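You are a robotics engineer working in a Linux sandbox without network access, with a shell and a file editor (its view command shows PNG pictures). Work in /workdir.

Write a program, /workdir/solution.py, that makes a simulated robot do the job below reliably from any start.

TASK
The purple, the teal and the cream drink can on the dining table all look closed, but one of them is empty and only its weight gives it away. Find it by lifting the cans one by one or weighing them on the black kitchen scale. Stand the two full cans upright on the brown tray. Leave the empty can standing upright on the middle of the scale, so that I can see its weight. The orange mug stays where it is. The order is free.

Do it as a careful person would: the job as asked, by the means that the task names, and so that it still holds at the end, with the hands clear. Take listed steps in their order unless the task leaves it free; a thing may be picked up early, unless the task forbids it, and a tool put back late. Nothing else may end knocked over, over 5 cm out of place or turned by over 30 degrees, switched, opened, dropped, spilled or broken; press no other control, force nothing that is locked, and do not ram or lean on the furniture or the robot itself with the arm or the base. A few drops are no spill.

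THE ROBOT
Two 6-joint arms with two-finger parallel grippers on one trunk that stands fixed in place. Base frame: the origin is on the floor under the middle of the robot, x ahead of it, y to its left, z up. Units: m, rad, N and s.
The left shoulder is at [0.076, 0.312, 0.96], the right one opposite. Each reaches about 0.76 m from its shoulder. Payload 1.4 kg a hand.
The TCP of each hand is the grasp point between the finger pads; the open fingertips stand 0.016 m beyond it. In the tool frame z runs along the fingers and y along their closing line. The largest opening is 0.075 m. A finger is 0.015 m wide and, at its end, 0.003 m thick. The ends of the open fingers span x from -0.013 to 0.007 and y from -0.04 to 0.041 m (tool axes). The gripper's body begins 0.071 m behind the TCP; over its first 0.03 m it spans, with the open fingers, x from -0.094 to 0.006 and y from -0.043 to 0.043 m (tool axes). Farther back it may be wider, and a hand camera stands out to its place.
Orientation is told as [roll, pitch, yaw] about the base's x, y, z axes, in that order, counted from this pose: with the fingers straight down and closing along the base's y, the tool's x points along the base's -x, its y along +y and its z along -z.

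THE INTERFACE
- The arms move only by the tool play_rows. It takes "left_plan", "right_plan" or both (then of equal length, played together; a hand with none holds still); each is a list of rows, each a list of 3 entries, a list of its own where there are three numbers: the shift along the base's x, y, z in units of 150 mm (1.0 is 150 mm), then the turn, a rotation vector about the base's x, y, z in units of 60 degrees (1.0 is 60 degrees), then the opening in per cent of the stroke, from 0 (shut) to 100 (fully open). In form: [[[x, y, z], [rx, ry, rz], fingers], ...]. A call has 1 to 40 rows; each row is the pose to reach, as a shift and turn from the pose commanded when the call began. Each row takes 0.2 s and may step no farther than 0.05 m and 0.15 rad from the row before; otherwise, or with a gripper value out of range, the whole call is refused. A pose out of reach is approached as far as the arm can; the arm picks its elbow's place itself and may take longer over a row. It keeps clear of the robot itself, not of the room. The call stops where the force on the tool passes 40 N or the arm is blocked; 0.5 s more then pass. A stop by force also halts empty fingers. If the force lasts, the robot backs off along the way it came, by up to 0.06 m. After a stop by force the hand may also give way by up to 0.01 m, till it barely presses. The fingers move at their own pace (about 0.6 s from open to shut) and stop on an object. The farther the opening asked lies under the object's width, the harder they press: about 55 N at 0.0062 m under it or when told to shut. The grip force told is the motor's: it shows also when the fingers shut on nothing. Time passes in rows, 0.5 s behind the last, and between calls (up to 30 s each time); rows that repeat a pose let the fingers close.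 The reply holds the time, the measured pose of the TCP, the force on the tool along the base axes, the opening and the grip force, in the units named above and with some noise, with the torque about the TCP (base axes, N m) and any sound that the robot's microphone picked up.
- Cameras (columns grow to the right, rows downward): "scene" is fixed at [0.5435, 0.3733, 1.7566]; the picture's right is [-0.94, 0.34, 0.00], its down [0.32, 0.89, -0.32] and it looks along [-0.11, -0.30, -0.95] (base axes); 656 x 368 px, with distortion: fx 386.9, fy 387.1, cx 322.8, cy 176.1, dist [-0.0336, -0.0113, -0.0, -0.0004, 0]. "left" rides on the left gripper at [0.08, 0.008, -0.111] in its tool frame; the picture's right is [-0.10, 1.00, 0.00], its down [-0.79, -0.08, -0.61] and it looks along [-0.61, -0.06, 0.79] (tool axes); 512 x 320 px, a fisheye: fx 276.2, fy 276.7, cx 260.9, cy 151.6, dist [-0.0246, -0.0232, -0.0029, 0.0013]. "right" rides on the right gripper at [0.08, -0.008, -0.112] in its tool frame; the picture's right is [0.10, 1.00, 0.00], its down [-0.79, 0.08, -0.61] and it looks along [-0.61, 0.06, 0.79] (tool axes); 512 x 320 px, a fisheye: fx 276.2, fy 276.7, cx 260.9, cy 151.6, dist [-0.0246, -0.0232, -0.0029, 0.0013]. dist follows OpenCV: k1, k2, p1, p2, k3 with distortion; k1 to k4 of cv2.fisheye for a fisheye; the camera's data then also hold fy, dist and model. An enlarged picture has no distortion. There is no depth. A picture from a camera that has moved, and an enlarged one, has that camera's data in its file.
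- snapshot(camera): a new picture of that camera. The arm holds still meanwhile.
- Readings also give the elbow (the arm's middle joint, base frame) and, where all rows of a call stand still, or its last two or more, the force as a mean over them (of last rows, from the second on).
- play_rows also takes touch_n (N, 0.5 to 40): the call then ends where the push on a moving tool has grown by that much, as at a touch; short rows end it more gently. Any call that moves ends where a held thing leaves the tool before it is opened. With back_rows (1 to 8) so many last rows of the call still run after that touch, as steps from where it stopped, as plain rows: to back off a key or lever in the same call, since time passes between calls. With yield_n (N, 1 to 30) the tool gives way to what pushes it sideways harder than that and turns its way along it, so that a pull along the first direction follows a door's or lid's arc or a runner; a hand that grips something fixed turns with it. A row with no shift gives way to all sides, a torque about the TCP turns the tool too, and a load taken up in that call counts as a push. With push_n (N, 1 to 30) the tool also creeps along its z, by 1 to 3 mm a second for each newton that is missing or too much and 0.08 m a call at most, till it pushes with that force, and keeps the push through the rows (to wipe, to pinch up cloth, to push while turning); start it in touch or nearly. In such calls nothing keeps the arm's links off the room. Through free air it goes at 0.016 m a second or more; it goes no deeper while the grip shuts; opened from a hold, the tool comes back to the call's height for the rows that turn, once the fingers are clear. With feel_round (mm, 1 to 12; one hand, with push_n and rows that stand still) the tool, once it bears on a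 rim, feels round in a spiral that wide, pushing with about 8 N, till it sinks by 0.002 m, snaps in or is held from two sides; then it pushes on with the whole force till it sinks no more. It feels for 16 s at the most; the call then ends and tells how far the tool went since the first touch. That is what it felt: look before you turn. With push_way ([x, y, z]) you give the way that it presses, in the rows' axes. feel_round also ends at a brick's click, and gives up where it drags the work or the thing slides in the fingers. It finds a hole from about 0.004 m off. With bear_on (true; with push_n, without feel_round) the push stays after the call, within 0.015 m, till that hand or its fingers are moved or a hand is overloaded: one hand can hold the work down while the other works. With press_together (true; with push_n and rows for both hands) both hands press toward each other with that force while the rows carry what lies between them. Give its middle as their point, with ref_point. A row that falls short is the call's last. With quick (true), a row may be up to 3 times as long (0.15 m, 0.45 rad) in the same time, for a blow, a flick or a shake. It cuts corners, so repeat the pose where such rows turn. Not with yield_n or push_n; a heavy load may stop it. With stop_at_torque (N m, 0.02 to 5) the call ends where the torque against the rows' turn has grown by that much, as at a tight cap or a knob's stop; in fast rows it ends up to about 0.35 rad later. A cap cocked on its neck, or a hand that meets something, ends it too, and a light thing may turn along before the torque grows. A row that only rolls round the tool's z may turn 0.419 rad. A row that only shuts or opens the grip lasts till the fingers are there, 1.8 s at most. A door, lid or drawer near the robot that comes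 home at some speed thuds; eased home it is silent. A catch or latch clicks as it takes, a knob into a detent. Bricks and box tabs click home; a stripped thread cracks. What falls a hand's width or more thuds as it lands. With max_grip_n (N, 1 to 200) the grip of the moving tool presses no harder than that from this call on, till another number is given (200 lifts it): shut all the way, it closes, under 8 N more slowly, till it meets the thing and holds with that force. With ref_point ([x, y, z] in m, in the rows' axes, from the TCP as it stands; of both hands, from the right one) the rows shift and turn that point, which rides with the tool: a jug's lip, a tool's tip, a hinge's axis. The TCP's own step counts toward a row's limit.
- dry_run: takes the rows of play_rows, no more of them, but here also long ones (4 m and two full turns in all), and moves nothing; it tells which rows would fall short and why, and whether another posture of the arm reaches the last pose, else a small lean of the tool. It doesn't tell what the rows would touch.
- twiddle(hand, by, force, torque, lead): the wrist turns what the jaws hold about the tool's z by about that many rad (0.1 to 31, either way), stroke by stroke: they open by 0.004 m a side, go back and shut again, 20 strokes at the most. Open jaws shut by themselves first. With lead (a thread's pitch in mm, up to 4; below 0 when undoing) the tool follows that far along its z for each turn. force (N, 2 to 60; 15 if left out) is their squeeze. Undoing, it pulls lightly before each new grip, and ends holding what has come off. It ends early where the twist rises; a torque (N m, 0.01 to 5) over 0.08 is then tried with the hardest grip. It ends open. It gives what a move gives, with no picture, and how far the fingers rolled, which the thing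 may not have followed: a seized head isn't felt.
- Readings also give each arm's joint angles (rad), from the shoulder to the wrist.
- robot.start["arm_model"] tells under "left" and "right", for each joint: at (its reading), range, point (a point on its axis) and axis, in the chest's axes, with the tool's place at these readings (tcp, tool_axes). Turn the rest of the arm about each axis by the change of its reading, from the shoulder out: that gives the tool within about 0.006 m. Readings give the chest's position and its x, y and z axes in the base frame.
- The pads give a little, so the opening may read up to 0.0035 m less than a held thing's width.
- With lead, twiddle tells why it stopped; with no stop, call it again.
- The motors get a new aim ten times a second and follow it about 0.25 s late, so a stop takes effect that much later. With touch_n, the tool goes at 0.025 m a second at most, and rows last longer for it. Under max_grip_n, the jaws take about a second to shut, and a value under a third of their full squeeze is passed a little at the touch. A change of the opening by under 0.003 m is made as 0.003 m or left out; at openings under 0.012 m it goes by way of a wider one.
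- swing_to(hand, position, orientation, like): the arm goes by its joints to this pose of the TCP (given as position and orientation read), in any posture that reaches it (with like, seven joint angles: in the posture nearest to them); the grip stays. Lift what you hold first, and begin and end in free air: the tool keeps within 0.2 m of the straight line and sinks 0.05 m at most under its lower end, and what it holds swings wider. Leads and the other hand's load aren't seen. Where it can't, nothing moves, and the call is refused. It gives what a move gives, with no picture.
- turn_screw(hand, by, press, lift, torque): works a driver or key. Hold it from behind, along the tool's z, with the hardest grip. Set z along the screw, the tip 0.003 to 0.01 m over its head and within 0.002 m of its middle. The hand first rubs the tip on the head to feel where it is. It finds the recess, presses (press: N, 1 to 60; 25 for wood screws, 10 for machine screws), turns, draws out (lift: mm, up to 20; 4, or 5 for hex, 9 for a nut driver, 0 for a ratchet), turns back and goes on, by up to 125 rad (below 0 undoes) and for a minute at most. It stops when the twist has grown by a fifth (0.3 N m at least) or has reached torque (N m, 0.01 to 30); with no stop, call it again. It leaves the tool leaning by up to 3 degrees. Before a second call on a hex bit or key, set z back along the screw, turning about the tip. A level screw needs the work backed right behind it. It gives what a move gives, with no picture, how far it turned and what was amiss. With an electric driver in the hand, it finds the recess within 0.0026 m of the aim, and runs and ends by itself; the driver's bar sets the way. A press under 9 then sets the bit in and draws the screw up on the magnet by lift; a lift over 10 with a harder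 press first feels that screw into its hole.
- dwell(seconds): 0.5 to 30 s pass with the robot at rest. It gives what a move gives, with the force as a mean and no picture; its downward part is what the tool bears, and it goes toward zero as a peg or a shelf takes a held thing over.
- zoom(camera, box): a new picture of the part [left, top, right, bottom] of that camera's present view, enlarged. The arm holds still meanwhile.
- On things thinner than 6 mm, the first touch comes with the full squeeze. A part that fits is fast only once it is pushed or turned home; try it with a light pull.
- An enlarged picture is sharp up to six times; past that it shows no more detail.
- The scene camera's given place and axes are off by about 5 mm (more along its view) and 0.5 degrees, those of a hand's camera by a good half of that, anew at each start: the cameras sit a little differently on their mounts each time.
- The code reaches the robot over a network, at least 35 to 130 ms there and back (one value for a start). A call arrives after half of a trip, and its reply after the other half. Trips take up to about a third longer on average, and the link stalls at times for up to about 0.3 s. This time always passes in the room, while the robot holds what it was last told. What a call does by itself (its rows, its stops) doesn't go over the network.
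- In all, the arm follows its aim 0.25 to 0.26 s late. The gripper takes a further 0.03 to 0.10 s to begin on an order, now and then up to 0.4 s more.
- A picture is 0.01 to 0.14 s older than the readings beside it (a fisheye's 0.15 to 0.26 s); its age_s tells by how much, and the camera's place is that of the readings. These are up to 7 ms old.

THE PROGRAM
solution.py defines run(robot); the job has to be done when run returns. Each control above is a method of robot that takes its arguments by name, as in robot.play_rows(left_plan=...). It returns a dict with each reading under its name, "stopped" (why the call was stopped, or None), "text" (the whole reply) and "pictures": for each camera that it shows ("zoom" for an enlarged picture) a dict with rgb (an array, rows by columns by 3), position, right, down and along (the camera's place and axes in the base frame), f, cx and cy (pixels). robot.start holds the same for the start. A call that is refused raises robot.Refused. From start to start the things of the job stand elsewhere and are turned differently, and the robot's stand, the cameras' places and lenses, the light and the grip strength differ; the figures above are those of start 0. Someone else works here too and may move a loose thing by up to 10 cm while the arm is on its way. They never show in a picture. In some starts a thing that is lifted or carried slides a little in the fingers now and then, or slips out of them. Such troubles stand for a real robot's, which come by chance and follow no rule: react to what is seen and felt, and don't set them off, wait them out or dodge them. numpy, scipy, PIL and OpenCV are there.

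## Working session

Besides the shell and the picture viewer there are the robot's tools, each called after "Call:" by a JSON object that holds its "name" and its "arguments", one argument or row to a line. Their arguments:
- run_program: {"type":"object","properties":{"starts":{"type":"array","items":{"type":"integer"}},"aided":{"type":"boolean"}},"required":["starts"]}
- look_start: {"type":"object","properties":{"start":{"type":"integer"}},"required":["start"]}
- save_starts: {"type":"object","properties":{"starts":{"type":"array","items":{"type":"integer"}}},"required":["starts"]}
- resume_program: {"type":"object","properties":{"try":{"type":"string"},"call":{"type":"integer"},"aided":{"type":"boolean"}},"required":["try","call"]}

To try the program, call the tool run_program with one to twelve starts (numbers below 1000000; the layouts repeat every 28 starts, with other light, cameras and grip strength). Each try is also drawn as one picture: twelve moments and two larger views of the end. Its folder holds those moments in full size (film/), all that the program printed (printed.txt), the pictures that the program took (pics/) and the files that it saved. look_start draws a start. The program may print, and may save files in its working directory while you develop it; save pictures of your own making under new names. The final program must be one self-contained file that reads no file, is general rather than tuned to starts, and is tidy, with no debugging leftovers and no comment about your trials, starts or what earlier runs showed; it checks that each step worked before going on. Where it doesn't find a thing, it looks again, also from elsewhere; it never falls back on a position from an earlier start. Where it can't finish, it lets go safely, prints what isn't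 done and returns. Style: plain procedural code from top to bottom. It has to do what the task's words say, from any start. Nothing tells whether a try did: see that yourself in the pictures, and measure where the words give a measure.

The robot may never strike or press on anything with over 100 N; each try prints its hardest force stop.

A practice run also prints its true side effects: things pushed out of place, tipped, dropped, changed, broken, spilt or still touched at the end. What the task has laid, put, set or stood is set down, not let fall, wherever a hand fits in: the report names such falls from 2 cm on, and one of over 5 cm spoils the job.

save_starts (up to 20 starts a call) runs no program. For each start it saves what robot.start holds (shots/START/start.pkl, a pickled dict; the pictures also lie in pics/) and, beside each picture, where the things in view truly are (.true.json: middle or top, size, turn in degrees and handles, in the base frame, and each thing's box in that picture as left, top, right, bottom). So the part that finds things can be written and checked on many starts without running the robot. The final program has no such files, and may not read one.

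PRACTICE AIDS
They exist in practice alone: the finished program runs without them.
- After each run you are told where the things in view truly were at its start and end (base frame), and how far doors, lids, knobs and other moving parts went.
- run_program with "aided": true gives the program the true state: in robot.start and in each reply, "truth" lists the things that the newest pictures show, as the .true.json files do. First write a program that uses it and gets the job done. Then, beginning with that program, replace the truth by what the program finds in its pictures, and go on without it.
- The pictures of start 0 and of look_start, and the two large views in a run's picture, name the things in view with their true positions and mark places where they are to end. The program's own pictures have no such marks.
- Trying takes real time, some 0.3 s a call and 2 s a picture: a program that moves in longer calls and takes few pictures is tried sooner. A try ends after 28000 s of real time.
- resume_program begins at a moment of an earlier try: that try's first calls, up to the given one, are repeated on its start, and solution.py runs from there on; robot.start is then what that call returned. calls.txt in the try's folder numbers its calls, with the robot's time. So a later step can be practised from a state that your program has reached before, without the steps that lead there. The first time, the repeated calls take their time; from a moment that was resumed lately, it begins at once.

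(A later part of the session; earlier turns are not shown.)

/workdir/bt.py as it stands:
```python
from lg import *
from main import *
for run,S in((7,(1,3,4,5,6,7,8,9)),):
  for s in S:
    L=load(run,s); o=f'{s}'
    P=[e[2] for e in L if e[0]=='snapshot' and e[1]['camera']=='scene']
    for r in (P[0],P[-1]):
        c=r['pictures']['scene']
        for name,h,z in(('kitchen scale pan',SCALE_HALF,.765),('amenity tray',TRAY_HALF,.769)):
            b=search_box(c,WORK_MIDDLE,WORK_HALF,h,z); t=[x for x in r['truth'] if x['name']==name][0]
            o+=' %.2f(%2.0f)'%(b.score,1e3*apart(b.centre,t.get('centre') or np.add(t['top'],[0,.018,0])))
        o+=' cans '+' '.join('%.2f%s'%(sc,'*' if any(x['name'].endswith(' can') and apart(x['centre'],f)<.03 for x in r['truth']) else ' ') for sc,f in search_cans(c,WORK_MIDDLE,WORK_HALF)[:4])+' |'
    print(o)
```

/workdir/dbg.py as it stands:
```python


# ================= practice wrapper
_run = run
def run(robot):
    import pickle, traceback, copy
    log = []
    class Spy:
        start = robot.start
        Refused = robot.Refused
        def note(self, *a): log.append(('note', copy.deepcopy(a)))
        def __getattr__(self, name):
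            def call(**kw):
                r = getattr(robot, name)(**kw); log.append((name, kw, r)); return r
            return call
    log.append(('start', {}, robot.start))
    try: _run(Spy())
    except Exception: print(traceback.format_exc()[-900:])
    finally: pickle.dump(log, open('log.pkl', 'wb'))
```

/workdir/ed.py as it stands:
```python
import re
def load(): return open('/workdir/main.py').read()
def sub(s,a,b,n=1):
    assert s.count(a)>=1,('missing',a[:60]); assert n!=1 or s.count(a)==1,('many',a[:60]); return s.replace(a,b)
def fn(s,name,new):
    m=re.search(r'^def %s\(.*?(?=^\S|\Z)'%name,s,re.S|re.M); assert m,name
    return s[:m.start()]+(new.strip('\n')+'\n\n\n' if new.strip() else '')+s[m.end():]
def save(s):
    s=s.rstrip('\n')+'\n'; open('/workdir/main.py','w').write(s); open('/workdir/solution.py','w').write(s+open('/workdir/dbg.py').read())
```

```bash
cd /workdir && wc -l main.py dbg.py ed.py lg.py offl.py bt.py && sed -n 1,420p main.py
```

```text
  949 main.py
   19 dbg.py
    9 ed.py
   30 lg.py
   32 offl.py
   13 bt.py
 1052 total
"""Find the empty drink can, stand it on the scale, and stand the two full cans on the tray."""
import itertools
from types import SimpleNamespace as Record

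import cv2
import numpy as np
from scipy.spatial import ConvexHull
from scipy.spatial.transform import Rotation

UP = np.array([0., 0., 1.])

# Sizes of the things (m)
TABLE = .747
CAN_R, CAN_H, LID_R = .033, .122, .0273
TRAY_HALF, TRAY_RIM, TRAY_FLOOR, TRAY_WALL = np.array([.12, .07]), .022, .008, .008
SCALE_HALF, SCALE_TOP = np.array([.11, .085]), .018
DISPLAY_HALF, DISPLAY_AT, PAN_AT = np.array([.013, .03]), .086, -.014

# The arms (m, rad)
SIDE = {'left': 1, 'right': -1}
UPPER_ARM, FOREARM, FOREARM_BEND, WRIST_LINK = .264, .2522, .24, .074
WRIST = np.array([-.044, 0, -.166])
TRUNK_FRONT, TRUNK_TOP = .15, .93
STIFFNESS = np.array([80, 80, 80, 10, 10, 10])
STICTION = np.radians([.15, .55, .45, .35, .25, .15])
ERROR_SPREAD = np.r_[np.radians([.6, 1.2, .8, 1.5, 1.3, 2.5]), .011, .011, .008]
LOOK_NOISE = np.array([.002, .002, .002, .008, .008, .008])
HAND_BALLS = np.array([  # x, y, z in tool axes, and radius
    [-.003, .040, .008, .009], [-.010, .048, -.022, .014], [-.020, .052, -.058, .020],
    [-.003, -.040, .008, .009], [-.010, -.048, -.022, .014], [-.020, -.052, -.058, .020],
    [-.020, 0, -.090, .030], [-.044, 0, -.130, .035], [-.044, 0, -.190, .045],
    [.040, 0, -.115, .012], [.087, 0, -.120, .018]])

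# Handling (m, rad, N)
GRIP_HEIGHT, GRIP_FORCE = .09, 20
CARRY_HEIGHT = TABLE + .042
CLEAR_HEIGHT = TABLE + .24
WORK_MIDDLE, WORK_HALF = np.array([.56, .02, TABLE]), np.array([.34, .38])
TILTS = np.radians(np.arange(25, 76, 5))
SWERVES = np.radians(np.arange(-60, 61, 10))
LEAST_LEEWAY, AMPLE_LEEWAY = .010, .030
HEAVY, GUARD_FORCE = 1.8, 15
MOST_ROUNDS = 10


# ---------------------------------------------------------------- geometry

def turn(vector):
    return Rotation.from_rotvec(vector).as_matrix()


def turn_between(new, old):
    return Rotation.from_matrix(new @ np.linalg.inv(old)).as_rotvec()


def level(angle):
    return np.stack([np.cos(angle), np.sin(angle), np.zeros_like(angle)], -1)


def apart(a, b):
    return np.linalg.norm((np.asarray(a) - b)[..., :2], axis=-1)


def at_height(point, height):
    return np.array([point[0], point[1], height])


def hand_axes(yaw, tilt):
    """Tool axes, as columns, of a hand that faces yaw and is tilted forward from straight down."""
    yaw, tilt = np.broadcast_arrays(np.asarray(yaw, float), np.asarray(tilt, float))
    sin, cos = np.sin(tilt)[..., None], np.cos(tilt)[..., None]
    return np.stack([-cos * level(yaw) - sin * UP, level(yaw + np.pi / 2), sin * level(yaw) - cos * UP], -1)


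def box_axes(box):
    return level(np.array([box.yaw, box.yaw + np.pi / 2]))


def inset(box, points):
    """How far the points lie inside the outline of the tray or the scale."""
    return (box.half - np.abs((points - box.centre) @ box_axes(box).T)).min(-1)


def arc_outline(centre, radius, angles):
    """Outlines are rows of a point and the line's direction there."""
    return np.hstack([centre + radius * level(angles), level(angles + np.pi / 2)])


def box_outline(centre, yaw, half, corner=.014, step=.005):
    axes, rows = level(np.array([yaw, yaw + np.pi / 2])), []
    for k, side in itertools.product((0, 1), (-1, 1)):
        for along in np.arange(corner - half[k], half[k] - corner + 1e-6, step):
            rows.append(np.r_[centre + along * axes[k] + side * half[1 - k] * axes[1 - k], axes[k]])
    return np.array(rows)


def can_outline(foot, eye):
    """The rim, the rings and the two flanks of a standing can, as they show from the eye."""
    top = foot + CAN_H * UP
    bearing = np.arctan2(*(eye - top)[1::-1])
    graze = np.arccos(CAN_R / max(apart(eye, top), CAN_R))
    parts = [arc_outline(top, LID_R, bearing + np.linspace(0, 2 * np.pi, 40, endpoint=False))]
    for depth, radius, count in ((.0085, .0297, 10), (.017, CAN_R, 20), (.106, CAN_R, 14)):
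        parts.append(arc_outline(top - depth * UP, radius, bearing + np.linspace(-.85, .85, count) * graze))
    depth = np.r_[np.linspace(.006, .015, 4), np.linspace(.018, .105, 36)][:, None]
    slope = .42 * (depth < .017)
    for out in level(bearing + np.array([-graze, graze])):
        parts.append(np.hstack([top + (CAN_R - (.017 - depth) * slope) * out - depth * UP, UP - slope * out]))
    return np.vstack(parts)


# ---------------------------------------------------------------- pictures

def project(camera, points):
    offset = np.asarray(points, float) - camera['position']
    x, y, z = offset @ camera['right'], offset @ camera['down'], offset @ camera['along']
    k = camera.get('dist')
    if camera.get('model') == 'fisheye':
        radius = np.maximum(np.hypot(x, y), 1e-9)
        angle = np.minimum(np.arctan2(radius, z), 1.4)
        gain = angle * np.polyval([k[3], k[2], k[1], k[0], 1], angle ** 2) / radius
    else:
        gain = 1 / np.maximum(z, 1e-3)
        if k is not None:
            gain = gain * np.polyval([k[4], k[1], k[0], 1], np.minimum((x * x + y * y) * gain ** 2, 1.6))
    return np.stack([camera['cx'] + camera['f'] * x * gain,
                     camera['cy'] + camera.get('fy', camera['f']) * y * gain], -1)


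def in_view(camera, pixels):
    return ((pixels > 2) & (pixels < np.array(camera['rgb'].shape[1::-1]) - 3)).all(-1)


def camera_axes(camera):
    return np.stack([camera['right'], camera['down'], camera['along']], -1)


def displaced(camera, motion, pivot):
    """The camera after a shift (motion[:3]) and a turn about the pivot (motion[3:])."""
    rotation = turn(motion[3:6])
    right, down, along = (rotation @ camera_axes(camera)).T
    position = pivot + rotation @ (camera['position'] - pivot) + motion[:3]
    return dict(camera, position=position, right=right, down=down, along=along)


def sample(image, pixels):
    grid = np.asarray(pixels, np.float32).reshape(-1, pixels.shape[-2], 2)
    return cv2.remap(image, grid, None, cv2.INTER_LINEAR).reshape(pixels.shape[:-1] + image.shape[2:])


def edges_of(rgb):
    """Per pixel: the squared colour gradient, and its direction as a vector of twice the angle."""
    lab = cv2.cvtColor(rgb.astype(np.float32) / 255, cv2.COLOR_RGB2Lab) * np.float32([1, 2, 2])
    lab = cv2.GaussianBlur(lab, (0, 0), .8)
    gx, gy = cv2.Sobel(lab, -1, 1, 0) / 8, cv2.Sobel(lab, -1, 0, 1) / 8
    xx, yy, xy = (gx * gx).sum(-1), (gy * gy).sum(-1), (gx * gy).sum(-1)
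    return np.dstack([xx + yy, xx - yy, 2 * xy])


def directions(edges):
    return edges[..., 1:] / (edges[..., :1] + 4)


def doubled(normals):
    return np.stack([normals[:, 0] ** 2 - normals[:, 1] ** 2, 2 * normals[:, 0] * normals[:, 1]], -1)


def trace(camera, outline):
    """Pixels and normals of an outline in the picture."""
    pixels = project(camera, outline[:, :3])
    along = project(camera, outline[:, :3] + 1e-4 * outline[:, 3:]) - pixels
    along /= np.maximum(np.linalg.norm(along, axis=-1, keepdims=True), 1e-12)
    return pixels, along[:, ::-1] * [-1, 1]


def support(camera, edges, outline):
    """The share of an outline that edges in the picture bear out."""
    pixels, normals = trace(camera, outline)
    total = (directions(sample(edges, pixels)) * doubled(normals)).sum()
    return total / max(in_view(camera, pixels).sum(), .5 * len(pixels))


def snap_to_edges(edges, curve, values, spread, reaches):
    """Adjust the values until curve(values) lies on edges, searching so many pixels to each side."""
    values = np.array(values, float)
    for reach in reaches:
        pixels, normals = curve(values)
        offsets = np.arange(-reach, reach + .01, .5)
        found = sample(edges, pixels[:, None] + offsets[None, :, None] * normals[:, None])
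        across = np.maximum((found[..., 1:] * doubled(normals)[:, None]).sum(-1), 0)
        peak = (across >= np.roll(across, 1, 1)) & (across > np.roll(across, -1, 1))
        merit = peak * across / (found[..., 0] + 4) * (1 + np.log1p(across / 9) / 4) * np.exp(-(offsets / reach) ** 2)
        row, best = np.arange(len(pixels)), merit[:, 1:-1].argmax(1) + 1
        before, on, after = (np.sqrt(across[row, best + k]) for k in (-1, 0, 1))
        gaps = offsets[best] + np.clip((after - before) / np.maximum(2 * on - before - after, 1e-6), -1, 1) / 4
        slopes = np.stack([((curve(values + 1e-3 * nudge)[0] - pixels) * normals).sum(-1) / 1e-3
                           for nudge in np.diag(spread)], -1)
        step = np.zeros(len(values))
        for _ in range(4):
            weight = merit[row, best] / (1 + ((gaps - slopes @ step) / (reach / 4 + .2)) ** 2) / 4
            step = np.linalg.solve(slopes.T @ (weight[:, None] * slopes) + np.eye(len(values)),
                                   slopes.T @ (weight * gaps) - values / spread)
        values += step * spread
    return values


def top_view(camera, centre, half, pixel, yaw=0.):
    """A level patch of the room, redrawn as from straight above, and the place of each pixel."""
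    ahead, left = np.meshgrid(np.arange(-half[0], half[0], pixel), np.arange(-half[1], half[1], pixel))
    places = centre + ahead[..., None] * level(yaw) + left[..., None] * level(yaw + np.pi / 2)
    pixels = project(camera, places).astype(np.float32)
    return cv2.remap(camera['rgb'], pixels, None, cv2.INTER_CUBIC, borderMode=cv2.BORDER_REPLICATE), places


def match(field, outline, pixel):
    """For each pixel of a top view, how well a level outline fits when centred there."""
    radius = int(np.abs(outline[:, :2]).max() / pixel) + 2
    stencil = np.zeros((2 * radius + 1, 2 * radius + 1, 2), np.float32)
    column, row = np.round(outline[:, :2].T / pixel).astype(int) + radius
    np.add.at(stencil, (row, column), -doubled(outline[:, 3:]) / len(outline))
    return sum(cv2.filter2D(field[..., k], -1, stencil[..., k], borderType=cv2.BORDER_CONSTANT) for k in (0, 1))


def search_cans(camera, centre, half):
    """Standing cans within a level patch, best first, as (support, foot)."""
    view, places = top_view(camera, centre + CAN_H * UP, np.add(half, CAN_R), .0015)
    lid = arc_outline(0 * UP, LID_R - .0005, np.linspace(0, 2 * np.pi, 120, endpoint=False))
    fit = match(directions(edges_of(view)), lid, .0015)
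    edges = edges_of(camera['rgb'])
    peaks = (fit == cv2.dilate(fit, np.ones((5, 5)))) & (fit > .3) & (np.abs(places - centre)[..., :2] < half).all(-1)

    def outline(foot):
        return can_outline(foot, camera['position'])

    def refined(foot):
        shift = snap_to_edges(edges, lambda shift: trace(camera, outline(foot + np.r_[shift, 0])),
                              [0, 0], np.array([.003, .003]), (3, 2, 2))
        return foot + np.r_[shift, 0]

    def best_apart(feet, distance):
        kept = []
        for score, foot in sorted(((support(camera, edges, outline(foot)), foot) for foot in feet), key=lambda item: -item[0]):
            if all(apart(foot, other) > distance for _, other in kept):
                kept.append((score, foot))
        return kept

    return best_apart([refined(foot) for _, foot in best_apart(places[peaks] - CAN_H * UP, .003)[:30]], 1.8 * CAN_R)


def search_box(camera, centre, half, box_half, height):
    """The rectangle of that size, plain inside, that fits best within a level patch."""
    view, places = top_view(camera, at_height(centre, height), np.add(half, box_half[0]), .002)
    field = directions(edges_of(view))
    clutter = np.maximum(cv2.blur(np.linalg.norm(field, axis=-1), (60, 60)) - .5, 0)
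    field = cv2.GaussianBlur(field, (0, 0), 1.)
    best = Record(score=-1)
    for yaw in np.radians(np.arange(0, 180, 3)):
        fit = match(field, box_outline(0 * UP, yaw, box_half - .002, step=.002), .002) - 2 * clutter
        if fit.max() > best.score:
            best = Record(score=fit.max(), centre=places.reshape(-1, 3)[fit.argmax()], yaw=yaw, half=box_half)
    return best


def align_to_can(camera, edges, foot, pivot):
    """The motion of a hand camera about the pivot under which the can fits its picture best."""
    top = foot + CAN_H * UP
    view = (top - camera['position']) / np.linalg.norm(top - camera['position'])
    side = np.cross(view, UP) / np.linalg.norm(view[:2])
    field = cv2.GaussianBlur(directions(edges), (0, 0), .8)
    shifts = np.array(list(itertools.product(np.arange(-56., 57, 2), repeat=2)))
    outline, guesses = can_outline(foot, camera['position']), []
    for nearer, roll, dip in itertools.product(np.arange(-.024, .025, .008), (-.07, 0, .07), (-.06, 0, .06)):
        guess = displaced(camera, np.r_[nearer * view, roll * view + dip * side], top)
        pixels, normals = trace(guess, outline)
        fit = (sample(field, pixels + shifts[:, None]) * doubled(normals)).sum((1, 2))
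        guesses.append((fit.max(), guess, shifts[fit.argmax()]))
    results = []
    for _, guess, shift in sorted(guesses, key=lambda item: -item[0])[:6]:
        axes = camera_axes(guess)[:, :2]
        swing = [project(displaced(guess, np.r_[0, 0, 0, 1e-3 * axis], guess['position']), top) for axis in axes.T]
        angles = np.linalg.solve((swing - project(guess, top)).T / 1e-3, shift)
        guess = displaced(guess, np.r_[0, 0, 0, axes @ angles], guess['position'])
        rotation = turn_between(camera_axes(guess), camera_axes(camera))
        motion = np.r_[guess['position'] - pivot - turn(rotation) @ (camera['position'] - pivot), rotation]
        results.append(refine_view(camera, edges, motion, pivot, [foot], [], (5, 4, 3, 2, 2)))
    return max(results, key=lambda item: item[0])


def refine_view(camera, edges, motion, pivot, feet, boxes, reaches):
    """Refine that motion on the outlines of cans and boxes. Gives the first can's support and the motion."""
    rims = [box_outline(box.centre, box.yaw, box.half - .002) for box in boxes]

    def curve(motion):
        moved = displaced(camera, motion, pivot)
        return trace(moved, np.vstack([can_outline(foot, moved['position']) for foot in feet] + rims))

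    motion = snap_to_edges(edges, curve, motion, np.repeat([.015, .07], 3), reaches)
    moved = displaced(camera, motion, pivot)
    return support(moved, edges, can_outline(feet[0], moved['position'])), motion


# ---------------------------------------------------------------- the arms

def arm_base(hand):
    return np.array([.06, .3 * SIDE[hand], .96])


def bearing_of(hand, points):
    offset = points - arm_base(hand)
    return np.arctan2(offset[..., 1], offset[..., 0])


def posture(hand, position, axes):
    """For hand poses: how small joint turns move the hand, and how far (m) the arm is from its limits."""
    wrist, fingers = position + axes @ WRIST, axes[..., 2]
    bearing = bearing_of(hand, wrist)
    out, side = level(bearing), level(bearing + np.pi / 2)
    pitch = np.arctan2((fingers * out).sum(-1), -fingers[..., 2])
    link = np.sin(pitch)[..., None] * out - np.cos(pitch)[..., None] * UP
    shoulder, knuckle = arm_base(hand) + .02 * out, wrist - WRIST_LINK * link
    ahead, above = ((knuckle - shoulder) * out).sum(-1), (knuckle - shoulder)[..., 2]
    span = np.hypot(ahead, above)
    opening = np.arccos(np.clip((UPPER_ARM ** 2 + span ** 2 - FOREARM ** 2) / (2 * UPPER_ARM * span), -1, 1))
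    lean = np.arctan2(ahead, above) - opening
    elbow = shoulder + UPPER_ARM * (np.sin(lean)[..., None] * out + np.cos(lean)[..., None] * UP)
    rise = np.arctan2((knuckle - elbow)[..., 2], ((knuckle - elbow) * out).sum(-1))
    bend = np.pi / 2 - pitch + rise - FOREARM_BEND
    leeway = np.min([UPPER_ARM + FOREARM - span, span - .10, .2 * (1.536 - np.abs(bend)), .2 * (lean + 1.3),
                     .2 * (.9 - np.abs((fingers * side).sum(-1))), apart(wrist, arm_base(hand)) - .10], 0)
    joints = [(arm_base(hand), UP + 0 * out), (shoulder, side), (elbow, side), (knuckle, side),
              (wrist, np.cross(side, link)), (wrist, fingers)]
    return np.stack([np.concatenate([np.cross(axis, position - point), axis], -1) for point, axis in joints], -1), leeway


def read_pose(reading, hand):
    axes = Rotation.from_euler('xyz', reading[hand + '_orientation']).as_matrix() @ hand_axes(0, 0)
    return np.array(reading[hand + '_position']), axes


def error_map(job, hand, position, axes):
    """How joint offsets and a shift of the base displace the hand from the pose that the motors read."""
    effect = posture(hand, position, axes)[0]
    effect[..., :3, :] -= posture(hand, *read_pose(job.robot.start, hand))[0][:3]
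    return np.concatenate([effect, np.broadcast_to(np.eye(6, 3), effect.shape[:-1] + (3,))], -1)


def misplacement(job, hand, position, axes):
    return error_map(job, hand, position, axes) @ job.arms[hand].errors


def calibrate(arm):
    """Estimate the arm's errors from all that its camera has measured so far."""
    effects = np.vstack([effect / LOOK_NOISE[:, None] * ERROR_SPREAD for effect, _ in arm.looks])
    measured = np.concatenate([motion / LOOK_NOISE for _, motion in arm.looks])
    arm.errors = ERROR_SPREAD * np.linalg.solve(effects.T @ effects + np.eye(len(ERROR_SPREAD)), effects.T @ measured)


def true_pose(job, hand):
    position, axes = read_pose(job.reading, hand)
    error = misplacement(job, hand, position, axes)
    return position + error[:3], turn(error[3:]) @ axes


def play(job, hand, steps, **options):
    """Play rows of shift and turn (m, rad). A stop is a setback."""
    rows = [[list(step[:3] / .15), list(step[3:] / (np.pi / 3)), job.arms[hand].opening] for step in steps]
    job.reading = job.robot.play_rows(**{hand + '_plan': rows}, **options)
    if job.reading['stopped']:
        raise RuntimeError(f"the {hand} arm {job.reading['stopped']}")


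def lead(arm, effects, steps, load):
    """What to add to each step so that the soft, sticking joints really make it, while the load changes."""
    changes = np.diff(steps, axis=0, prepend=steps[:1])
    lags = []
    for effect, change, weight in zip(effects, changes, np.linspace(arm.load, load, len(steps))):
        arm.heading = np.clip(arm.heading + np.linalg.pinv(effect) @ change / .003, -1, 1)
        lags.append(effect @ (STICTION * arm.heading + effect[2] * weight / STIFFNESS))
    arm.load = load
    return np.array(lags) - lags[0]


def move(job, hand, poses, pace=.03, load=None, **options):
    """Take the hand through the given true poses, by so much a row. With load, that is what it bears at the end."""
    arm = job.arms[hand]
    origin, origin_axes = read_pose(job.reading, hand)
    steps = [np.zeros(6)]
    for position, axes in poses:
        error = misplacement(job, hand, position, axes)
        error = misplacement(job, hand, position - error[:3], turn(-error[3:]) @ axes)
        goal = np.r_[position - error[:3] - origin, turn_between(turn(-error[3:]) @ axes, origin_axes)]
        change = goal - steps[-1]
        count = int(max(np.linalg.norm(change[:3]) / pace, np.linalg.norm(change[3:]) / .1)) + 1
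        steps += list(np.linspace(steps[-1], goal, (count if load is None else max(count, 5)) + 1)[1:])
    steps = np.array(steps[:41])
    effects = posture(hand, origin + steps[:, :3], turn(steps[:, 3:]) @ origin_axes)[0]
    play(job, hand, (steps + lead(arm, effects, steps, arm.load if load is None else load))[1:], **options)


def settle(job, hand, position, axes, pace=.02):
    """Move to a pose, and make up for what is left undone."""
    for _ in range(3):
        move(job, hand, [(position, axes)], pace)
        job.note('carried', hand, true_pose(job, hand)[0] - position)
        if np.linalg.norm(true_pose(job, hand)[0] - position) < .004:
            break


def set_fingers(job, hand, opening):
    job.arms[hand].opening = opening
    play(job, hand, [np.zeros(6)] * 4, max_grip_n=GRIP_FORCE)


def holds_can(job, hand):
    return job.arms[hand].opening == 0 and job.reading[hand + '_grip_width'] > 1.4 * LID_R


def drawn_in(hand, bearing):
    return at_height(arm_base(hand) + .29 * level(bearing), TABLE + .28), hand_axes(bearing, .35)
```

```bash
cd /workdir && sed -n 420,1100p main.py
```

```text
def swing(job, hand, bearing):
    """Draw the empty hand in, high over the table, and swing it to that bearing."""
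    start = bearing_of(hand, true_pose(job, hand)[0])
    move(job, hand, [drawn_in(hand, start)])
    move(job, hand, [drawn_in(hand, b) for b in np.linspace(start, bearing, int(abs(bearing - start) / .28) + 2)[1:]])


def park(job, hand):
    """Put the arm out to its side, where it hides nothing from the scene camera."""
    if not job.arms[hand].parked:
        swing(job, hand, .95 * SIDE[hand])
        job.arms[hand].parked = True


# ---------------------------------------------------------------- looking

def zoom_on(job, centre, half, pixel):
    """An enlarged scene picture of a box-shaped piece of the room, with pixels of about that size (m)."""
    scene = job.robot.start['pictures']['scene']
    pixels = project(scene, centre + np.array(list(itertools.product((-1, 1), repeat=3))) * half)
    size = np.array(scene['rgb'].shape[1::-1])
    low = np.clip(pixels.min(0), 0, size - 40)
    high = np.clip(pixels.max(0), low + 40, size)
    camera = job.robot.zoom(camera='scene', box=[int(v) for v in (*low, *high)])['pictures']['zoom']
    gain = min(1., np.linalg.norm(centre - camera['position']) / camera['f'] / pixel)
    return dict(camera, rgb=cv2.resize(camera['rgb'], None, fx=gain, fy=gain, interpolation=cv2.INTER_AREA),
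                f=camera['f'] * gain, cx=(camera['cx'] + .5) * gain - .5, cy=(camera['cy'] + .5) * gain - .5)


def floor_at(job, point):
    if inset(job.tray, point) > 0:
        return TABLE + TRAY_FLOOR
    return TABLE + SCALE_TOP if inset(job.scale, point) > 0 else TABLE


def on_floor(job, camera, foot):
    """Slide a can that was seen at a guessed height along its line of sight, onto what it stands on."""
    sight = foot + CAN_H * UP - camera['position']
    return foot + sight * (floor_at(job, foot) - foot[2]) / sight[2]


def face_display(job, scale):
    """Turn the scale's axes so that the first points at its display."""
    camera = zoom_on(job, scale.centre, [.12, .12, 0], .0007)
    fits = []
    for yaw in (scale.yaw, scale.yaw + np.pi):
        view, _ = top_view(camera, scale.centre + DISPLAY_AT * level(yaw), DISPLAY_HALF + .01, .0007, yaw)
        outline = box_outline(0 * UP, 0., DISPLAY_HALF, corner=.002, step=.0007)
        fits.append(match(cv2.GaussianBlur(directions(edges_of(view)), (0, 0), 1.), outline, .0007).max())
    scale.yaw += np.pi * np.argmax(fits)
    job.note('display', fits)


def find_scale_and_tray(job, camera):
    """Note where the picture shows the scale and the tray. Tells whether one was found at a new place."""
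    scale = search_box(camera, WORK_MIDDLE, WORK_HALF, SCALE_HALF, TABLE + SCALE_TOP)
    tray = search_box(camera, WORK_MIDDLE, WORK_HALF, TRAY_HALF, TABLE + TRAY_RIM)
    job.note('boxes', scale, tray)
    edges = edges_of(camera['rgb'])

    def is_new(box, old, other):
        if box.score < .5 or (other is not None and apart(box.centre, other.centre) < .14):
            return False
        return old is None or (.008 < apart(box.centre, old.centre) < .15 and
                               support(camera, edges, box_outline(old.centre, old.yaw, old.half - .002)) < box.score - .1)

    new_scale = is_new(scale, job.scale, job.tray)
    if new_scale:
        face_display(job, scale)
        job.scale = scale
    new_tray = is_new(tray, job.tray, job.scale)
    if new_tray:
        job.tray = tray
    return new_scale or new_tray


def check_can(job, foot):
    """The foot of a can that stands about there, from a close scene picture; None if there is none."""
    found = search_cans(zoom_on(job, foot + CAN_H / 2 * UP, [.07, .07, .06], .0013), foot, (.015, .015))
    job.note('can', 0, found[0][0] if found else 0, foot)
    return found[0][1] if found and found[0][0] > .6 else None


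def find_cans(job, camera, feet, least=.35):
    """Add to the list of feet the further standing cans that the picture shows."""
    for score, foot in search_cans(camera, WORK_MIDDLE, WORK_HALF)[:6]:
        foot = on_floor(job, camera, foot)
        if len(feet) < len(job.cans) and score > least and all(apart(foot, other) > 1.6 * CAN_R for other in feet):
            foot = check_can(job, foot)
            if foot is not None:
                feet.append(foot)


def scene_views(job):
    """The whole scene picture, and then, for looking again, closer ones of the parts of the table."""
    yield job.robot.snapshot(camera='scene')['pictures']['scene']
    for signs in itertools.product((-1, 1), repeat=2):
        yield zoom_on(job, WORK_MIDDLE + np.r_[.4 * WORK_HALF * signs, .06], np.r_[.6 * WORK_HALF, .06], .0013)


def survey(job):
    """With the arms parked, find the scale, the tray and all three cans."""
    feet = []
    for camera in scene_views(job):
        if job.tray is None or job.scale is None or not feet:
            find_scale_and_tray(job, camera)
        if job.tray is not None and job.scale is not None:
            find_cans(job, camera, feet)
        if len(feet) == len(job.cans):
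            break
    else:
        raise RuntimeError(f'only {len(feet)} standing cans were found beside the scale and the tray')
    if job.cans[0].foot is None:
        feet.sort(key=lambda foot: -foot[1])
    else:
        known = np.array([can.foot for can in job.cans])
        feet = min(itertools.permutations(feet), key=lambda order: np.sqrt(apart(order, known)).sum())
    for can, foot in zip(job.cans, feet):
        can.doubted = can.doubted and apart(foot, can.foot) < .01
        can.foot = foot
    job.table_points += list(feet) + [box.centre + (box.half - .03) * signs @ box_axes(box)
                                      for box in (job.tray, job.scale) for signs in itertools.product((-1, 1), repeat=2)]


def glance(job, carried):
    """While a can is carried: whether the scale, the tray or another can is seen to have been moved."""
    camera = job.robot.snapshot(camera='scene')['pictures']['scene']
    changed = find_scale_and_tray(job, camera)
    edges = edges_of(camera['rgb'])
    for can in job.cans:
        if can is not carried and support(camera, edges, can_outline(can.foot, camera['position'])) < .4:
            feet = [other.foot for other in job.cans if other is not can]
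            find_cans(job, camera, feet, least=.55)
            if len(feet) == len(job.cans) and .01 < apart(feet[-1], can.foot) < .12:
                can.foot, changed = feet[-1], True
    return changed


def hand_picture(job, hand):
    """A picture from the hand, with the camera put where it is believed to be truly."""
    camera = job.robot.snapshot(camera=hand)['pictures'][hand]
    position, axes = read_pose(job.reading, hand)
    return displaced(camera, misplacement(job, hand, position, axes), position)


def sight_can(job, hand, can):
    """Measure a standing can with the hand camera, which also calibrates the arm. Gives the can's foot."""
    arm = job.arms[hand]
    camera = hand_picture(job, hand)
    edges, pivot = edges_of(camera['rgb']), true_pose(job, hand)[0]
    score, motion = align_to_can(camera, edges, can.foot, pivot)
    job.note('sight', hand, score, motion)
    unexpected = np.linalg.norm(motion[:3]) > .015 and not can.doubted
    if score < .5 or (unexpected and check_can(job, can.foot) is None):
        can.doubted = True
        raise RuntimeError('the can is not where it was seen')
    feet = [can.foot] + [other.foot for other in job.cans if other is not can]
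    _, motion = refine_view(camera, edges, motion, pivot, feet, [job.tray, job.scale], (12, 10, 8, 6, 5, 4, 3, 2))
    score, close = refine_view(camera, edges, motion, pivot, [can.foot], [], (3, 2, 2))
    grip = can.foot + GRIP_HEIGHT * UP
    in_hand = true_pose(job, hand)[1].T @ turn(-close[3:]) @ (grip - pivot - close[:3])
    effect = error_map(job, hand, *read_pose(job.reading, hand))
    arm.looks.append((effect, effect @ arm.errors + motion))
    calibrate(arm)
    position, axes = true_pose(job, hand)
    job.note('sighted', hand, score, motion, close, position + axes @ in_hand - grip, arm.errors)
    return position + axes @ in_hand - GRIP_HEIGHT * UP


def label_views(job, hand, grip, slides):
    """The contrast on the near side of the held can, unrolled, if it has slid down by each of these lengths."""
    camera = hand_picture(job, hand)
    position, axes = true_pose(job, hand)
    foot, up = position + axes @ grip.foot, axes @ grip.up
    side = np.cross(up, camera['position'] - foot)
    side /= np.linalg.norm(side)
    angle, height = np.linspace(-.8, .8, 45)[:, None], np.arange(.02, CAN_H, .001)[:, None, None]
    radius = CAN_R - .42 * np.maximum(height - .105, 0)
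    surface = foot + height * up + radius * (np.cos(angle) * np.cross(side, up) + np.sin(angle) * side)
    pixels = project(camera, surface - np.reshape(slides, (-1, 1, 1, 1)) * up)
    shade = sample(cv2.GaussianBlur(np.sqrt(camera['rgb'].max(-1), dtype=np.float32), (0, 0), 1.2), pixels)
    shade[~in_view(camera, pixels)] = np.nan
    views = np.nan_to_num(np.tanh(2 * np.stack(np.gradient(shade, axis=(1, 2)), -1))).reshape(len(slides), -1)
    return views / np.maximum(np.linalg.norm(views, axis=1, keepdims=True), 1e-6)


def follow_slide(job, hand, grip):
    """Measure how far the can has slid in the fingers since the last look, and allow for it."""
    slides = np.arange(-.003, .025, .001)
    views = label_views(job, hand, grip, slides)
    likeness = views @ grip.label
    job.note('slide', slides[likeness.argmax()], likeness.max())
    if likeness.max() > .3:
        grip.foot = grip.foot - slides[likeness.argmax()] * grip.up
        grip.label = views[likeness.argmax()]


def read_display(job):
    """How many digits the scale shows before its unit, or None if that can't be made out."""
    scale = job.scale
    centre = scale.centre + DISPLAY_AT * level(scale.yaw)
    camera = zoom_on(job, centre, [.045, .045, 0], .0004)
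    view, places = top_view(camera, centre, DISPLAY_HALF + .01, .0005, scale.yaw)
    frame = box_outline(0 * UP, 0., DISPLAY_HALF, corner=.002, step=.0005)
    fit = match(cv2.GaussianBlur(directions(edges_of(view)), (0, 0), 1.5), frame, .0005)
    view, _ = top_view(camera, places.reshape(-1, 3)[fit.argmax()], DISPLAY_HALF - .0015, .0003, scale.yaw)
    grey = cv2.GaussianBlur(cv2.cvtColor(view, cv2.COLOR_RGB2GRAY), (0, 0), 1.).astype(np.float32)
    ink = cv2.morphologyEx(grey, cv2.MORPH_BLACKHAT, np.ones((15, 15)))
    _, _, blots, _ = cv2.connectedComponentsWithStats(np.uint8(ink > .5 * np.percentile(ink, 97)))
    glyphs = (blots[1:, cv2.CC_STAT_WIDTH] > .007 / .0003).sum()
    job.note('reading', view, ink, fit.max(), glyphs)
    return glyphs - 1 if fit.max() > .4 and 2 <= glyphs <= 4 else None


# ---------------------------------------------------------------- planning

def can_gap(points, feet):
    """The least distance from points to the cans with those feet."""
    gaps = [np.full(points.shape[:-1], 1.)]
    for foot in feet:
        beside, above = apart(points, foot) - CAN_R, points[..., 2] - foot[2] - CAN_H
        gaps.append(np.hypot(np.maximum(beside, 0), np.maximum(above, 0)) + np.minimum(np.maximum(beside, above), 0))
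    return np.min(gaps, 0)


def leeway(job, hand, position, axes, others):
    """For hand poses: the least of the arm's room to its limits and the hand's to cans, table and trunk."""
    position = position + 0 * axes[..., 0]
    axes = axes + 0 * position[..., None]
    error = misplacement(job, hand, position, axes)
    reach = posture(hand, position - error[..., :3], axes - np.cross(error[..., 3:, None], axes, axis=-2))[1]
    balls = position[..., None, :] + HAND_BALLS[:, :3] @ np.swapaxes(axes, -1, -2)
    floor = TABLE + TRAY_RIM * (np.maximum(inset(job.tray, balls), inset(job.scale, balls)) > -.03)
    trunk = np.maximum(balls[..., 0] - TRUNK_FRONT, balls[..., 2] - TRUNK_TOP)
    room = np.min([can_gap(balls, others), balls[..., 2] - floor, trunk], 0) - HAND_BALLS[:, 3]
    return np.minimum(reach, room.min(-1)) - .004


def way_in(grip, axes):
    """The hand's places on its way to a grip: high above, two for looking, and the grip itself."""
    fingers = axes[..., 2]
    far = grip - .09 * fingers + .015 * UP
    high = far + np.maximum(CLEAR_HEIGHT - far[..., 2:], 0) * UP
    return [high, far, grip - .055 * fingers, grip + 0 * fingers]


def rate_grips(job, hand, feet, others):
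    """For cans at those feet and for each tilt: the merit of the best grip, and its yaw."""
    grips = np.asarray(feet)[:, None, None] + GRIP_HEIGHT * UP
    yaws = bearing_of(hand, grips) + SWERVES + 0 * TILTS[:, None]
    axes = hand_axes(yaws, TILTS[:, None])
    places = way_in(grips, axes) + [grips + .04 * UP]
    room = np.min([leeway(job, hand, place, axes, others) for place in places], 0)
    merit = np.minimum(room, AMPLE_LEEWAY) - .003 * SWERVES ** 2 - .004 * (TILTS[:, None] - .75) ** 2
    return merit.max(-1), np.take_along_axis(yaws, merit.argmax(-1)[..., None], -1)[..., 0]


def tray_spots(job, others):
    """Places on the tray and the room around them. A first can leaves room on its near side for a second."""
    offsets = np.array(list(itertools.product(np.arange(-.075, .0751, .005), (-.02, -.01, 0, .01, .02))))
    spots = at_height(job.tray.centre, TABLE + TRAY_FLOOR) + offsets @ box_axes(job.tray)
    room = np.minimum(inset(job.tray, spots) - TRAY_WALL, can_gap(spots, others)) - CAN_R
    if not any(inset(job.tray, foot) > 0 for foot in others):
        pairs = np.minimum(apart(spots[:, None], spots) - 2 * CAN_R, room)
        room = np.minimum(room, np.where(spots[:, :1] > spots[:, 0], pairs, -1).max(1))
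    return spots[room > .002], room[room > .002]


def scale_middle(job):
    return job.scale.centre + PAN_AT * level(job.scale.yaw)


def scale_spots(job, others):
    """The middle of the scale, as long as no other can stands on it."""
    count = int(all(inset(job.scale, foot) < 0 for foot in others))
    return np.tile(scale_middle(job), (count, 1)), np.full(count, AMPLE_LEEWAY)


def over_table(job, points):
    """How far the points lie within the part of the table top that things were seen to stand on."""
    sides = ConvexHull(np.array(job.table_points)[:, :2]).equations
    return -(points[..., :2] @ sides[:, :2].T + sides[:, 2]).max(-1)


def table_spots(job, others):
    spots = np.array(list(itertools.product(np.arange(.3, .6, .02), np.arange(-.3, .3, .02), [TABLE])))
    room = np.min([can_gap(spots, others), -inset(job.tray, spots), -inset(job.scale, spots)], 0) - CAN_R
    room = np.minimum(room, over_table(job, spots) + .02)
    return spots[room > .012], room[room > .012]


def weakest(a, b):
    """The lesser of two merits, with the other one to settle a tie."""
    return np.minimum(a, b) + .05 * np.minimum(np.maximum(a, b), AMPLE_LEEWAY)


def plan_to_spots(job, can, spots, room, hands, tilt):
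    """The best way to stand the can on one of the spots. A tilt is given when the can is already held."""
    others = [other.foot for other in job.cans if other is not can]
    plans = [Record(merit=-1)]
    for hand in hands if len(spots) else ():
        here, yaws = rate_grips(job, hand, [can.foot], others)
        if tilt is not None:
            here = np.where(TILTS == tilt, AMPLE_LEEWAY, -1)
        there, end_yaws = rate_grips(job, hand, spots, others)
        merit = weakest(here, weakest(there, room[:, None]))
        k, j = np.unravel_index(merit.argmax(), merit.shape)
        plans.append(Record(can=can, others=others, hand=hand, tilt=TILTS[j], yaw=yaws[0, j],
                            spot=spots[k], end_yaw=end_yaws[k, j], merit=merit[k, j]))
    return max(plans, key=lambda plan: plan.merit)


def plan_move(job, can, hands=tuple(SIDE), tilt=None):
    """The best move for a can: to its goal, else to a place on the table from which it can go on later."""
    others = [other.foot for other in job.cans if other is not can]
    spots, room = (tray_spots if goal_of(job, can) == 'tray' else scale_spots)(job, others)
    plan = plan_to_spots(job, can, spots, room, hands, tilt)
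    if plan.merit > LEAST_LEEWAY:
        return plan
    halts, halt_room = table_spots(job, others)
    must_leave = tilt is not None or floor_at(job, can.foot) > TABLE
    onward = np.full(len(halts), 0. if must_leave else -1.)
    for hand in SIDE if len(spots) and len(halts) else ():
        there = np.minimum(rate_grips(job, hand, spots, others)[0], room[:, None]).max(0)
        onward = np.maximum(onward, np.minimum(rate_grips(job, hand, halts, others)[0], there).max(1))
    detour = plan_to_spots(job, can, halts, np.minimum(halt_room, onward) - .01 * apart(halts, can.foot), hands, tilt)
    if plan.merit > max(detour.merit - LEAST_LEEWAY, 0) or (detour.merit < 0 and not must_leave):
        return plan
    return detour


def plan_route(job, hand, start, end, tilt, others):
    """A way for the held can, as rows of x, y and yaw, low over the table and round the other cans."""
    middle = (start + end) / 2
    bends = middle + list(itertools.product(np.arange(-.2, .21, .025), np.arange(-.2, .21, .025), (0, -.4, .4)))
    share = np.linspace(0, 1, 9)[:, None, None]
    routes = np.concatenate([start + share * (bends - start), bends + share[1:] * (end - bends)]).swapaxes(0, 1)
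    feet = routes * [1, 1, 0] + CARRY_HEIGHT * UP
    room = np.minimum(leeway(job, hand, feet + GRIP_HEIGHT * UP, hand_axes(routes[..., 2], tilt), others),
                      can_gap(feet, others) - CAN_R)
    room = np.minimum(room, over_table(job, feet) + AMPLE_LEEWAY)[:, 1:-1]
    length = np.linalg.norm(np.diff(routes, axis=1) * [1, 1, .1], axis=-1).sum(1)
    merit = np.minimum(room.min(1), .04) + .3 * np.minimum(room, .05).mean(1) - .04 * length
    return routes[merit.argmax()], room[merit.argmax()].min()


# ---------------------------------------------------------------- handling

def approach(job, plan):
    """Bring the open hand to where its camera gets a first look at the can."""
    axes = hand_axes(plan.yaw, plan.tilt)
    high, far, _, _ = way_in(plan.can.foot + GRIP_HEIGHT * UP, axes)
    job.arms[plan.hand].parked = False
    swing(job, plan.hand, bearing_of(plan.hand, high))
    move(job, plan.hand, [(high, axes)])
    move(job, plan.hand, [(far, axes)], .005, touch_n=GUARD_FORCE)


def take_up(job, plan):
    """Come up to the can under the hand camera's eye, and grip it."""
    hand, can = plan.hand, plan.can
    approach(job, plan)
    foot = sight_can(job, hand, can)
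    first, plan = plan, plan_move(job, can, [hand])
    job.note('replan', plan.merit, getattr(plan, 'tilt', 0), getattr(plan, 'yaw', 0))
    if plan.merit < 0:
        raise RuntimeError(f'the {hand} arm has too little room for this can')
    if abs(plan.tilt - first.tilt) > .1 or abs(plan.yaw - first.yaw) > .2:
        withdraw(job, hand)
        approach(job, plan)
        foot = sight_can(job, hand, can)
    axes = hand_axes(plan.yaw, plan.tilt)
    settle(job, hand, way_in(foot + GRIP_HEIGHT * UP, axes)[2], axes)
    foot = sight_can(job, hand, can)
    for back in (.035, 0):
        move(job, hand, [(foot + GRIP_HEIGHT * UP - back * axes[:, 2], axes)], .005, touch_n=GUARD_FORCE)
    job.note('at grip', hand, true_pose(job, hand)[0] - foot - GRIP_HEIGHT * UP)
    set_fingers(job, hand, 0)
    if not holds_can(job, hand):
        raise RuntimeError('the fingers shut on nothing')
    position, reached = true_pose(job, hand)
    grip = Record(can=can, tilt=plan.tilt, foot=reached.T @ (foot - position), up=reached.T @ UP)
    grip.label = label_views(job, hand, grip, [0])[0]
    job.arms[hand].grip = grip
    can.felt.append(heft(job, hand, axes))


def heft(job, hand, axes):
    """Lift the can and feel its weight (N), by how far the soft joints give under it."""
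    arm, start = job.arms[hand], true_pose(job, hand)[0]
    for height, load in ((.022, HEAVY), (.036, None)):
        move(job, hand, [(start + height * UP, axes)], .006, load)
        position, reached = true_pose(job, hand)
        effect = posture(hand, *read_pose(job.reading, hand))[0]
        short = np.linalg.solve(effect, np.r_[start + height * UP - position, turn_between(axes, reached)])
        give = effect[2] / STIFFNESS / STICTION
        arm.load += short / STICTION @ give / (give @ give)
        job.note('heft', hand, job.reading, position - start, arm.load)
    weight, arm.load = arm.load, np.clip(arm.load, 0, 4.5)
    return weight


def carry(job, plan):
    """Carry the can to above its spot, minding that it stays in the fingers."""
    hand, grip = plan.hand, job.arms[plan.hand].grip
    position, axes = true_pose(job, hand)
    start = np.r_[(position + axes @ grip.foot)[:2], np.arctan2(-axes[0, 1], axes[1, 1])]
    route, room = plan_route(job, hand, start, np.r_[plan.spot[:2], plan.end_yaw], plan.tilt, plan.others)
    job.note('route', route, room)
    height = CARRY_HEIGHT if room > .003 else TABLE + CAN_H + .07
    for k, stretch in enumerate((route[:1], route[1:6], route[6:11], route[11:])):
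        if k > 0:
            follow_slide(job, hand, grip)
        frames = hand_axes(stretch[:, 2], plan.tilt)
        move(job, hand, [(at_height(place, height) - axes @ grip.foot, axes) for place, axes in zip(stretch, frames)], .015)
        grip.can.foot = at_height(stretch[-1], TABLE)
        job.note('carried', hand, true_pose(job, hand)[0] + true_pose(job, hand)[1] @ grip.foot - at_height(stretch[-1], height))
        if not holds_can(job, hand):
            raise RuntimeError('the can slipped out of the fingers')


def set_down(job, hand, spot, axes):
    """Lower the can in small steps till it sinks no more, hand its weight over, and let go."""
    grip = job.arms[hand].grip
    follow_slide(job, hand, grip)
    place = spot - axes @ grip.foot
    move(job, hand, [(place + .022 * UP, axes)], .01)
    settle(job, hand, place + .012 * UP, axes, .004)
    heights = [true_pose(job, hand)[0][2]]
    while heights[-1] > place[2] - .03 and (len(heights) < 3 or heights[-3] - heights[-1] > .002):
        move(job, hand, [(at_height(place, heights[-1] - .004), axes)], .003)
        heights.append(true_pose(job, hand)[0][2])
    job.note('touch', hand, (np.array(heights) - place[2]) * 1e3, true_pose(job, hand)[0] - place)
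    move(job, hand, [true_pose(job, hand)], load=0)
    grip.can.foot = spot
    withdraw(job, hand)


def withdraw(job, hand):
    """Open the fingers and rise clear of the cans, drawing back as far as leaves the most room."""
    arm = job.arms[hand]
    if arm.opening < 100:
        before = true_pose(job, hand)[0]
        set_fingers(job, hand, 100)
        job.note('released', hand, true_pose(job, hand)[0] - before)
    position, axes = true_pose(job, hand)
    back = np.cross(UP, axes[:, 1]) * np.array([.04, .02, .06, 0, .08, .1])[:, None]
    ends = at_height(position, max(CLEAR_HEIGHT, position[2])) + back
    others = [can.foot for can in job.cans if apart(can.foot, position) > CAN_R]
    room = leeway(job, hand, np.linspace(position, ends, 7)[1:], axes, others).min(0)
    end = ends[np.minimum(room, LEAST_LEEWAY).argmax()]
    move(job, hand, [(position + .4 * (end - position), axes)], .005, load=0, touch_n=GUARD_FORCE)
    move(job, hand, [(end, axes)], .015)


def deliver(job, hand):
    """Stand the held can where it belongs, or else on the table, planning anew if something is moved meanwhile."""
    grip = job.arms[hand].grip
    glance(job, grip.can)
    for _ in range(3):
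        plan = plan_move(job, grip.can, [hand], grip.tilt)
        job.note('spot', plan.spot, plan.merit, grip.can.felt)
        carry(job, plan)
        if not glance(job, grip.can):
            break
    set_down(job, hand, plan.spot, hand_axes(plan.end_yaw, plan.tilt))


def recover(job, hand):
    """After a setback: put down what the hand still holds, and get it clear."""
    if holds_can(job, hand):
        deliver(job, hand)
    else:
        withdraw(job, hand)


# ---------------------------------------------------------------- the job

def goal_of(job, can):
    """'scale' for the can that is most likely the empty one, else 'tray'."""
    def weight(can):
        if can.shown is not None:
            return 100 if can.shown > 2 else -100
        return np.mean(can.felt) - HEAVY if can.felt else 0

    unweighed = [other for other in job.cans if weight(other) == 0]
    if len(unweighed) == len(job.cans):
        return 'tray'
    return 'scale' if can is min(job.cans, key=weight) else 'tray'


def in_place(job, can):
    if goal_of(job, can) == 'tray':
        return inset(job.tray, can.foot) > CAN_R + .003
    return apart(can.foot, scale_middle(job)) < .015


def run(robot):
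    job = Record(robot=robot, reading=robot.start, tray=None, scale=None, table_points=[], note=getattr(robot, 'note'),
                 cans=[Record(foot=None, felt=[], shown=None, doubted=False) for _ in range(3)],
                 arms={hand: Record(opening=100, parked=False, grip=None, looks=[], errors=0 * ERROR_SPREAD,
                                    load=0., heading=0) for hand in SIDE})
    for _ in range(MOST_ROUNDS):
        try:
            for hand in SIDE:
                if not job.arms[hand].parked and job.tray is not None and job.arms[hand].troubled:
                    recover(job, hand)
                job.arms[hand].troubled = False
                park(job, hand)
            survey(job)
            on_scale = [can for can in job.cans if inset(job.scale, can.foot) > 0]
            if len(on_scale) == 1 and inset(job.scale, on_scale[0].foot) > CAN_R:
                on_scale[0].shown = read_display(job)
            plans = [plan_move(job, can) for can in job.cans if not in_place(job, can)]
            job.note('plans', [(p.hand, str(p.spot[2]), p.tilt, p.yaw, p.merit) for p in plans if p.merit > -1])
            if not plans:
                print('Done.')
                return
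            plan = plans[np.argmax([min(plan.merit, LEAST_LEEWAY) - .001 * k for k, plan in enumerate(plans)])]
            if plan.merit < 0:
                raise RuntimeError('no arm has room for the next move')
            take_up(job, plan)
            deliver(job, plan.hand)
        except RuntimeError as setback:
            print(str(setback)[:100])
            job.note('setback', str(setback))
            for arm in job.arms.values():
                arm.troubled = True
```

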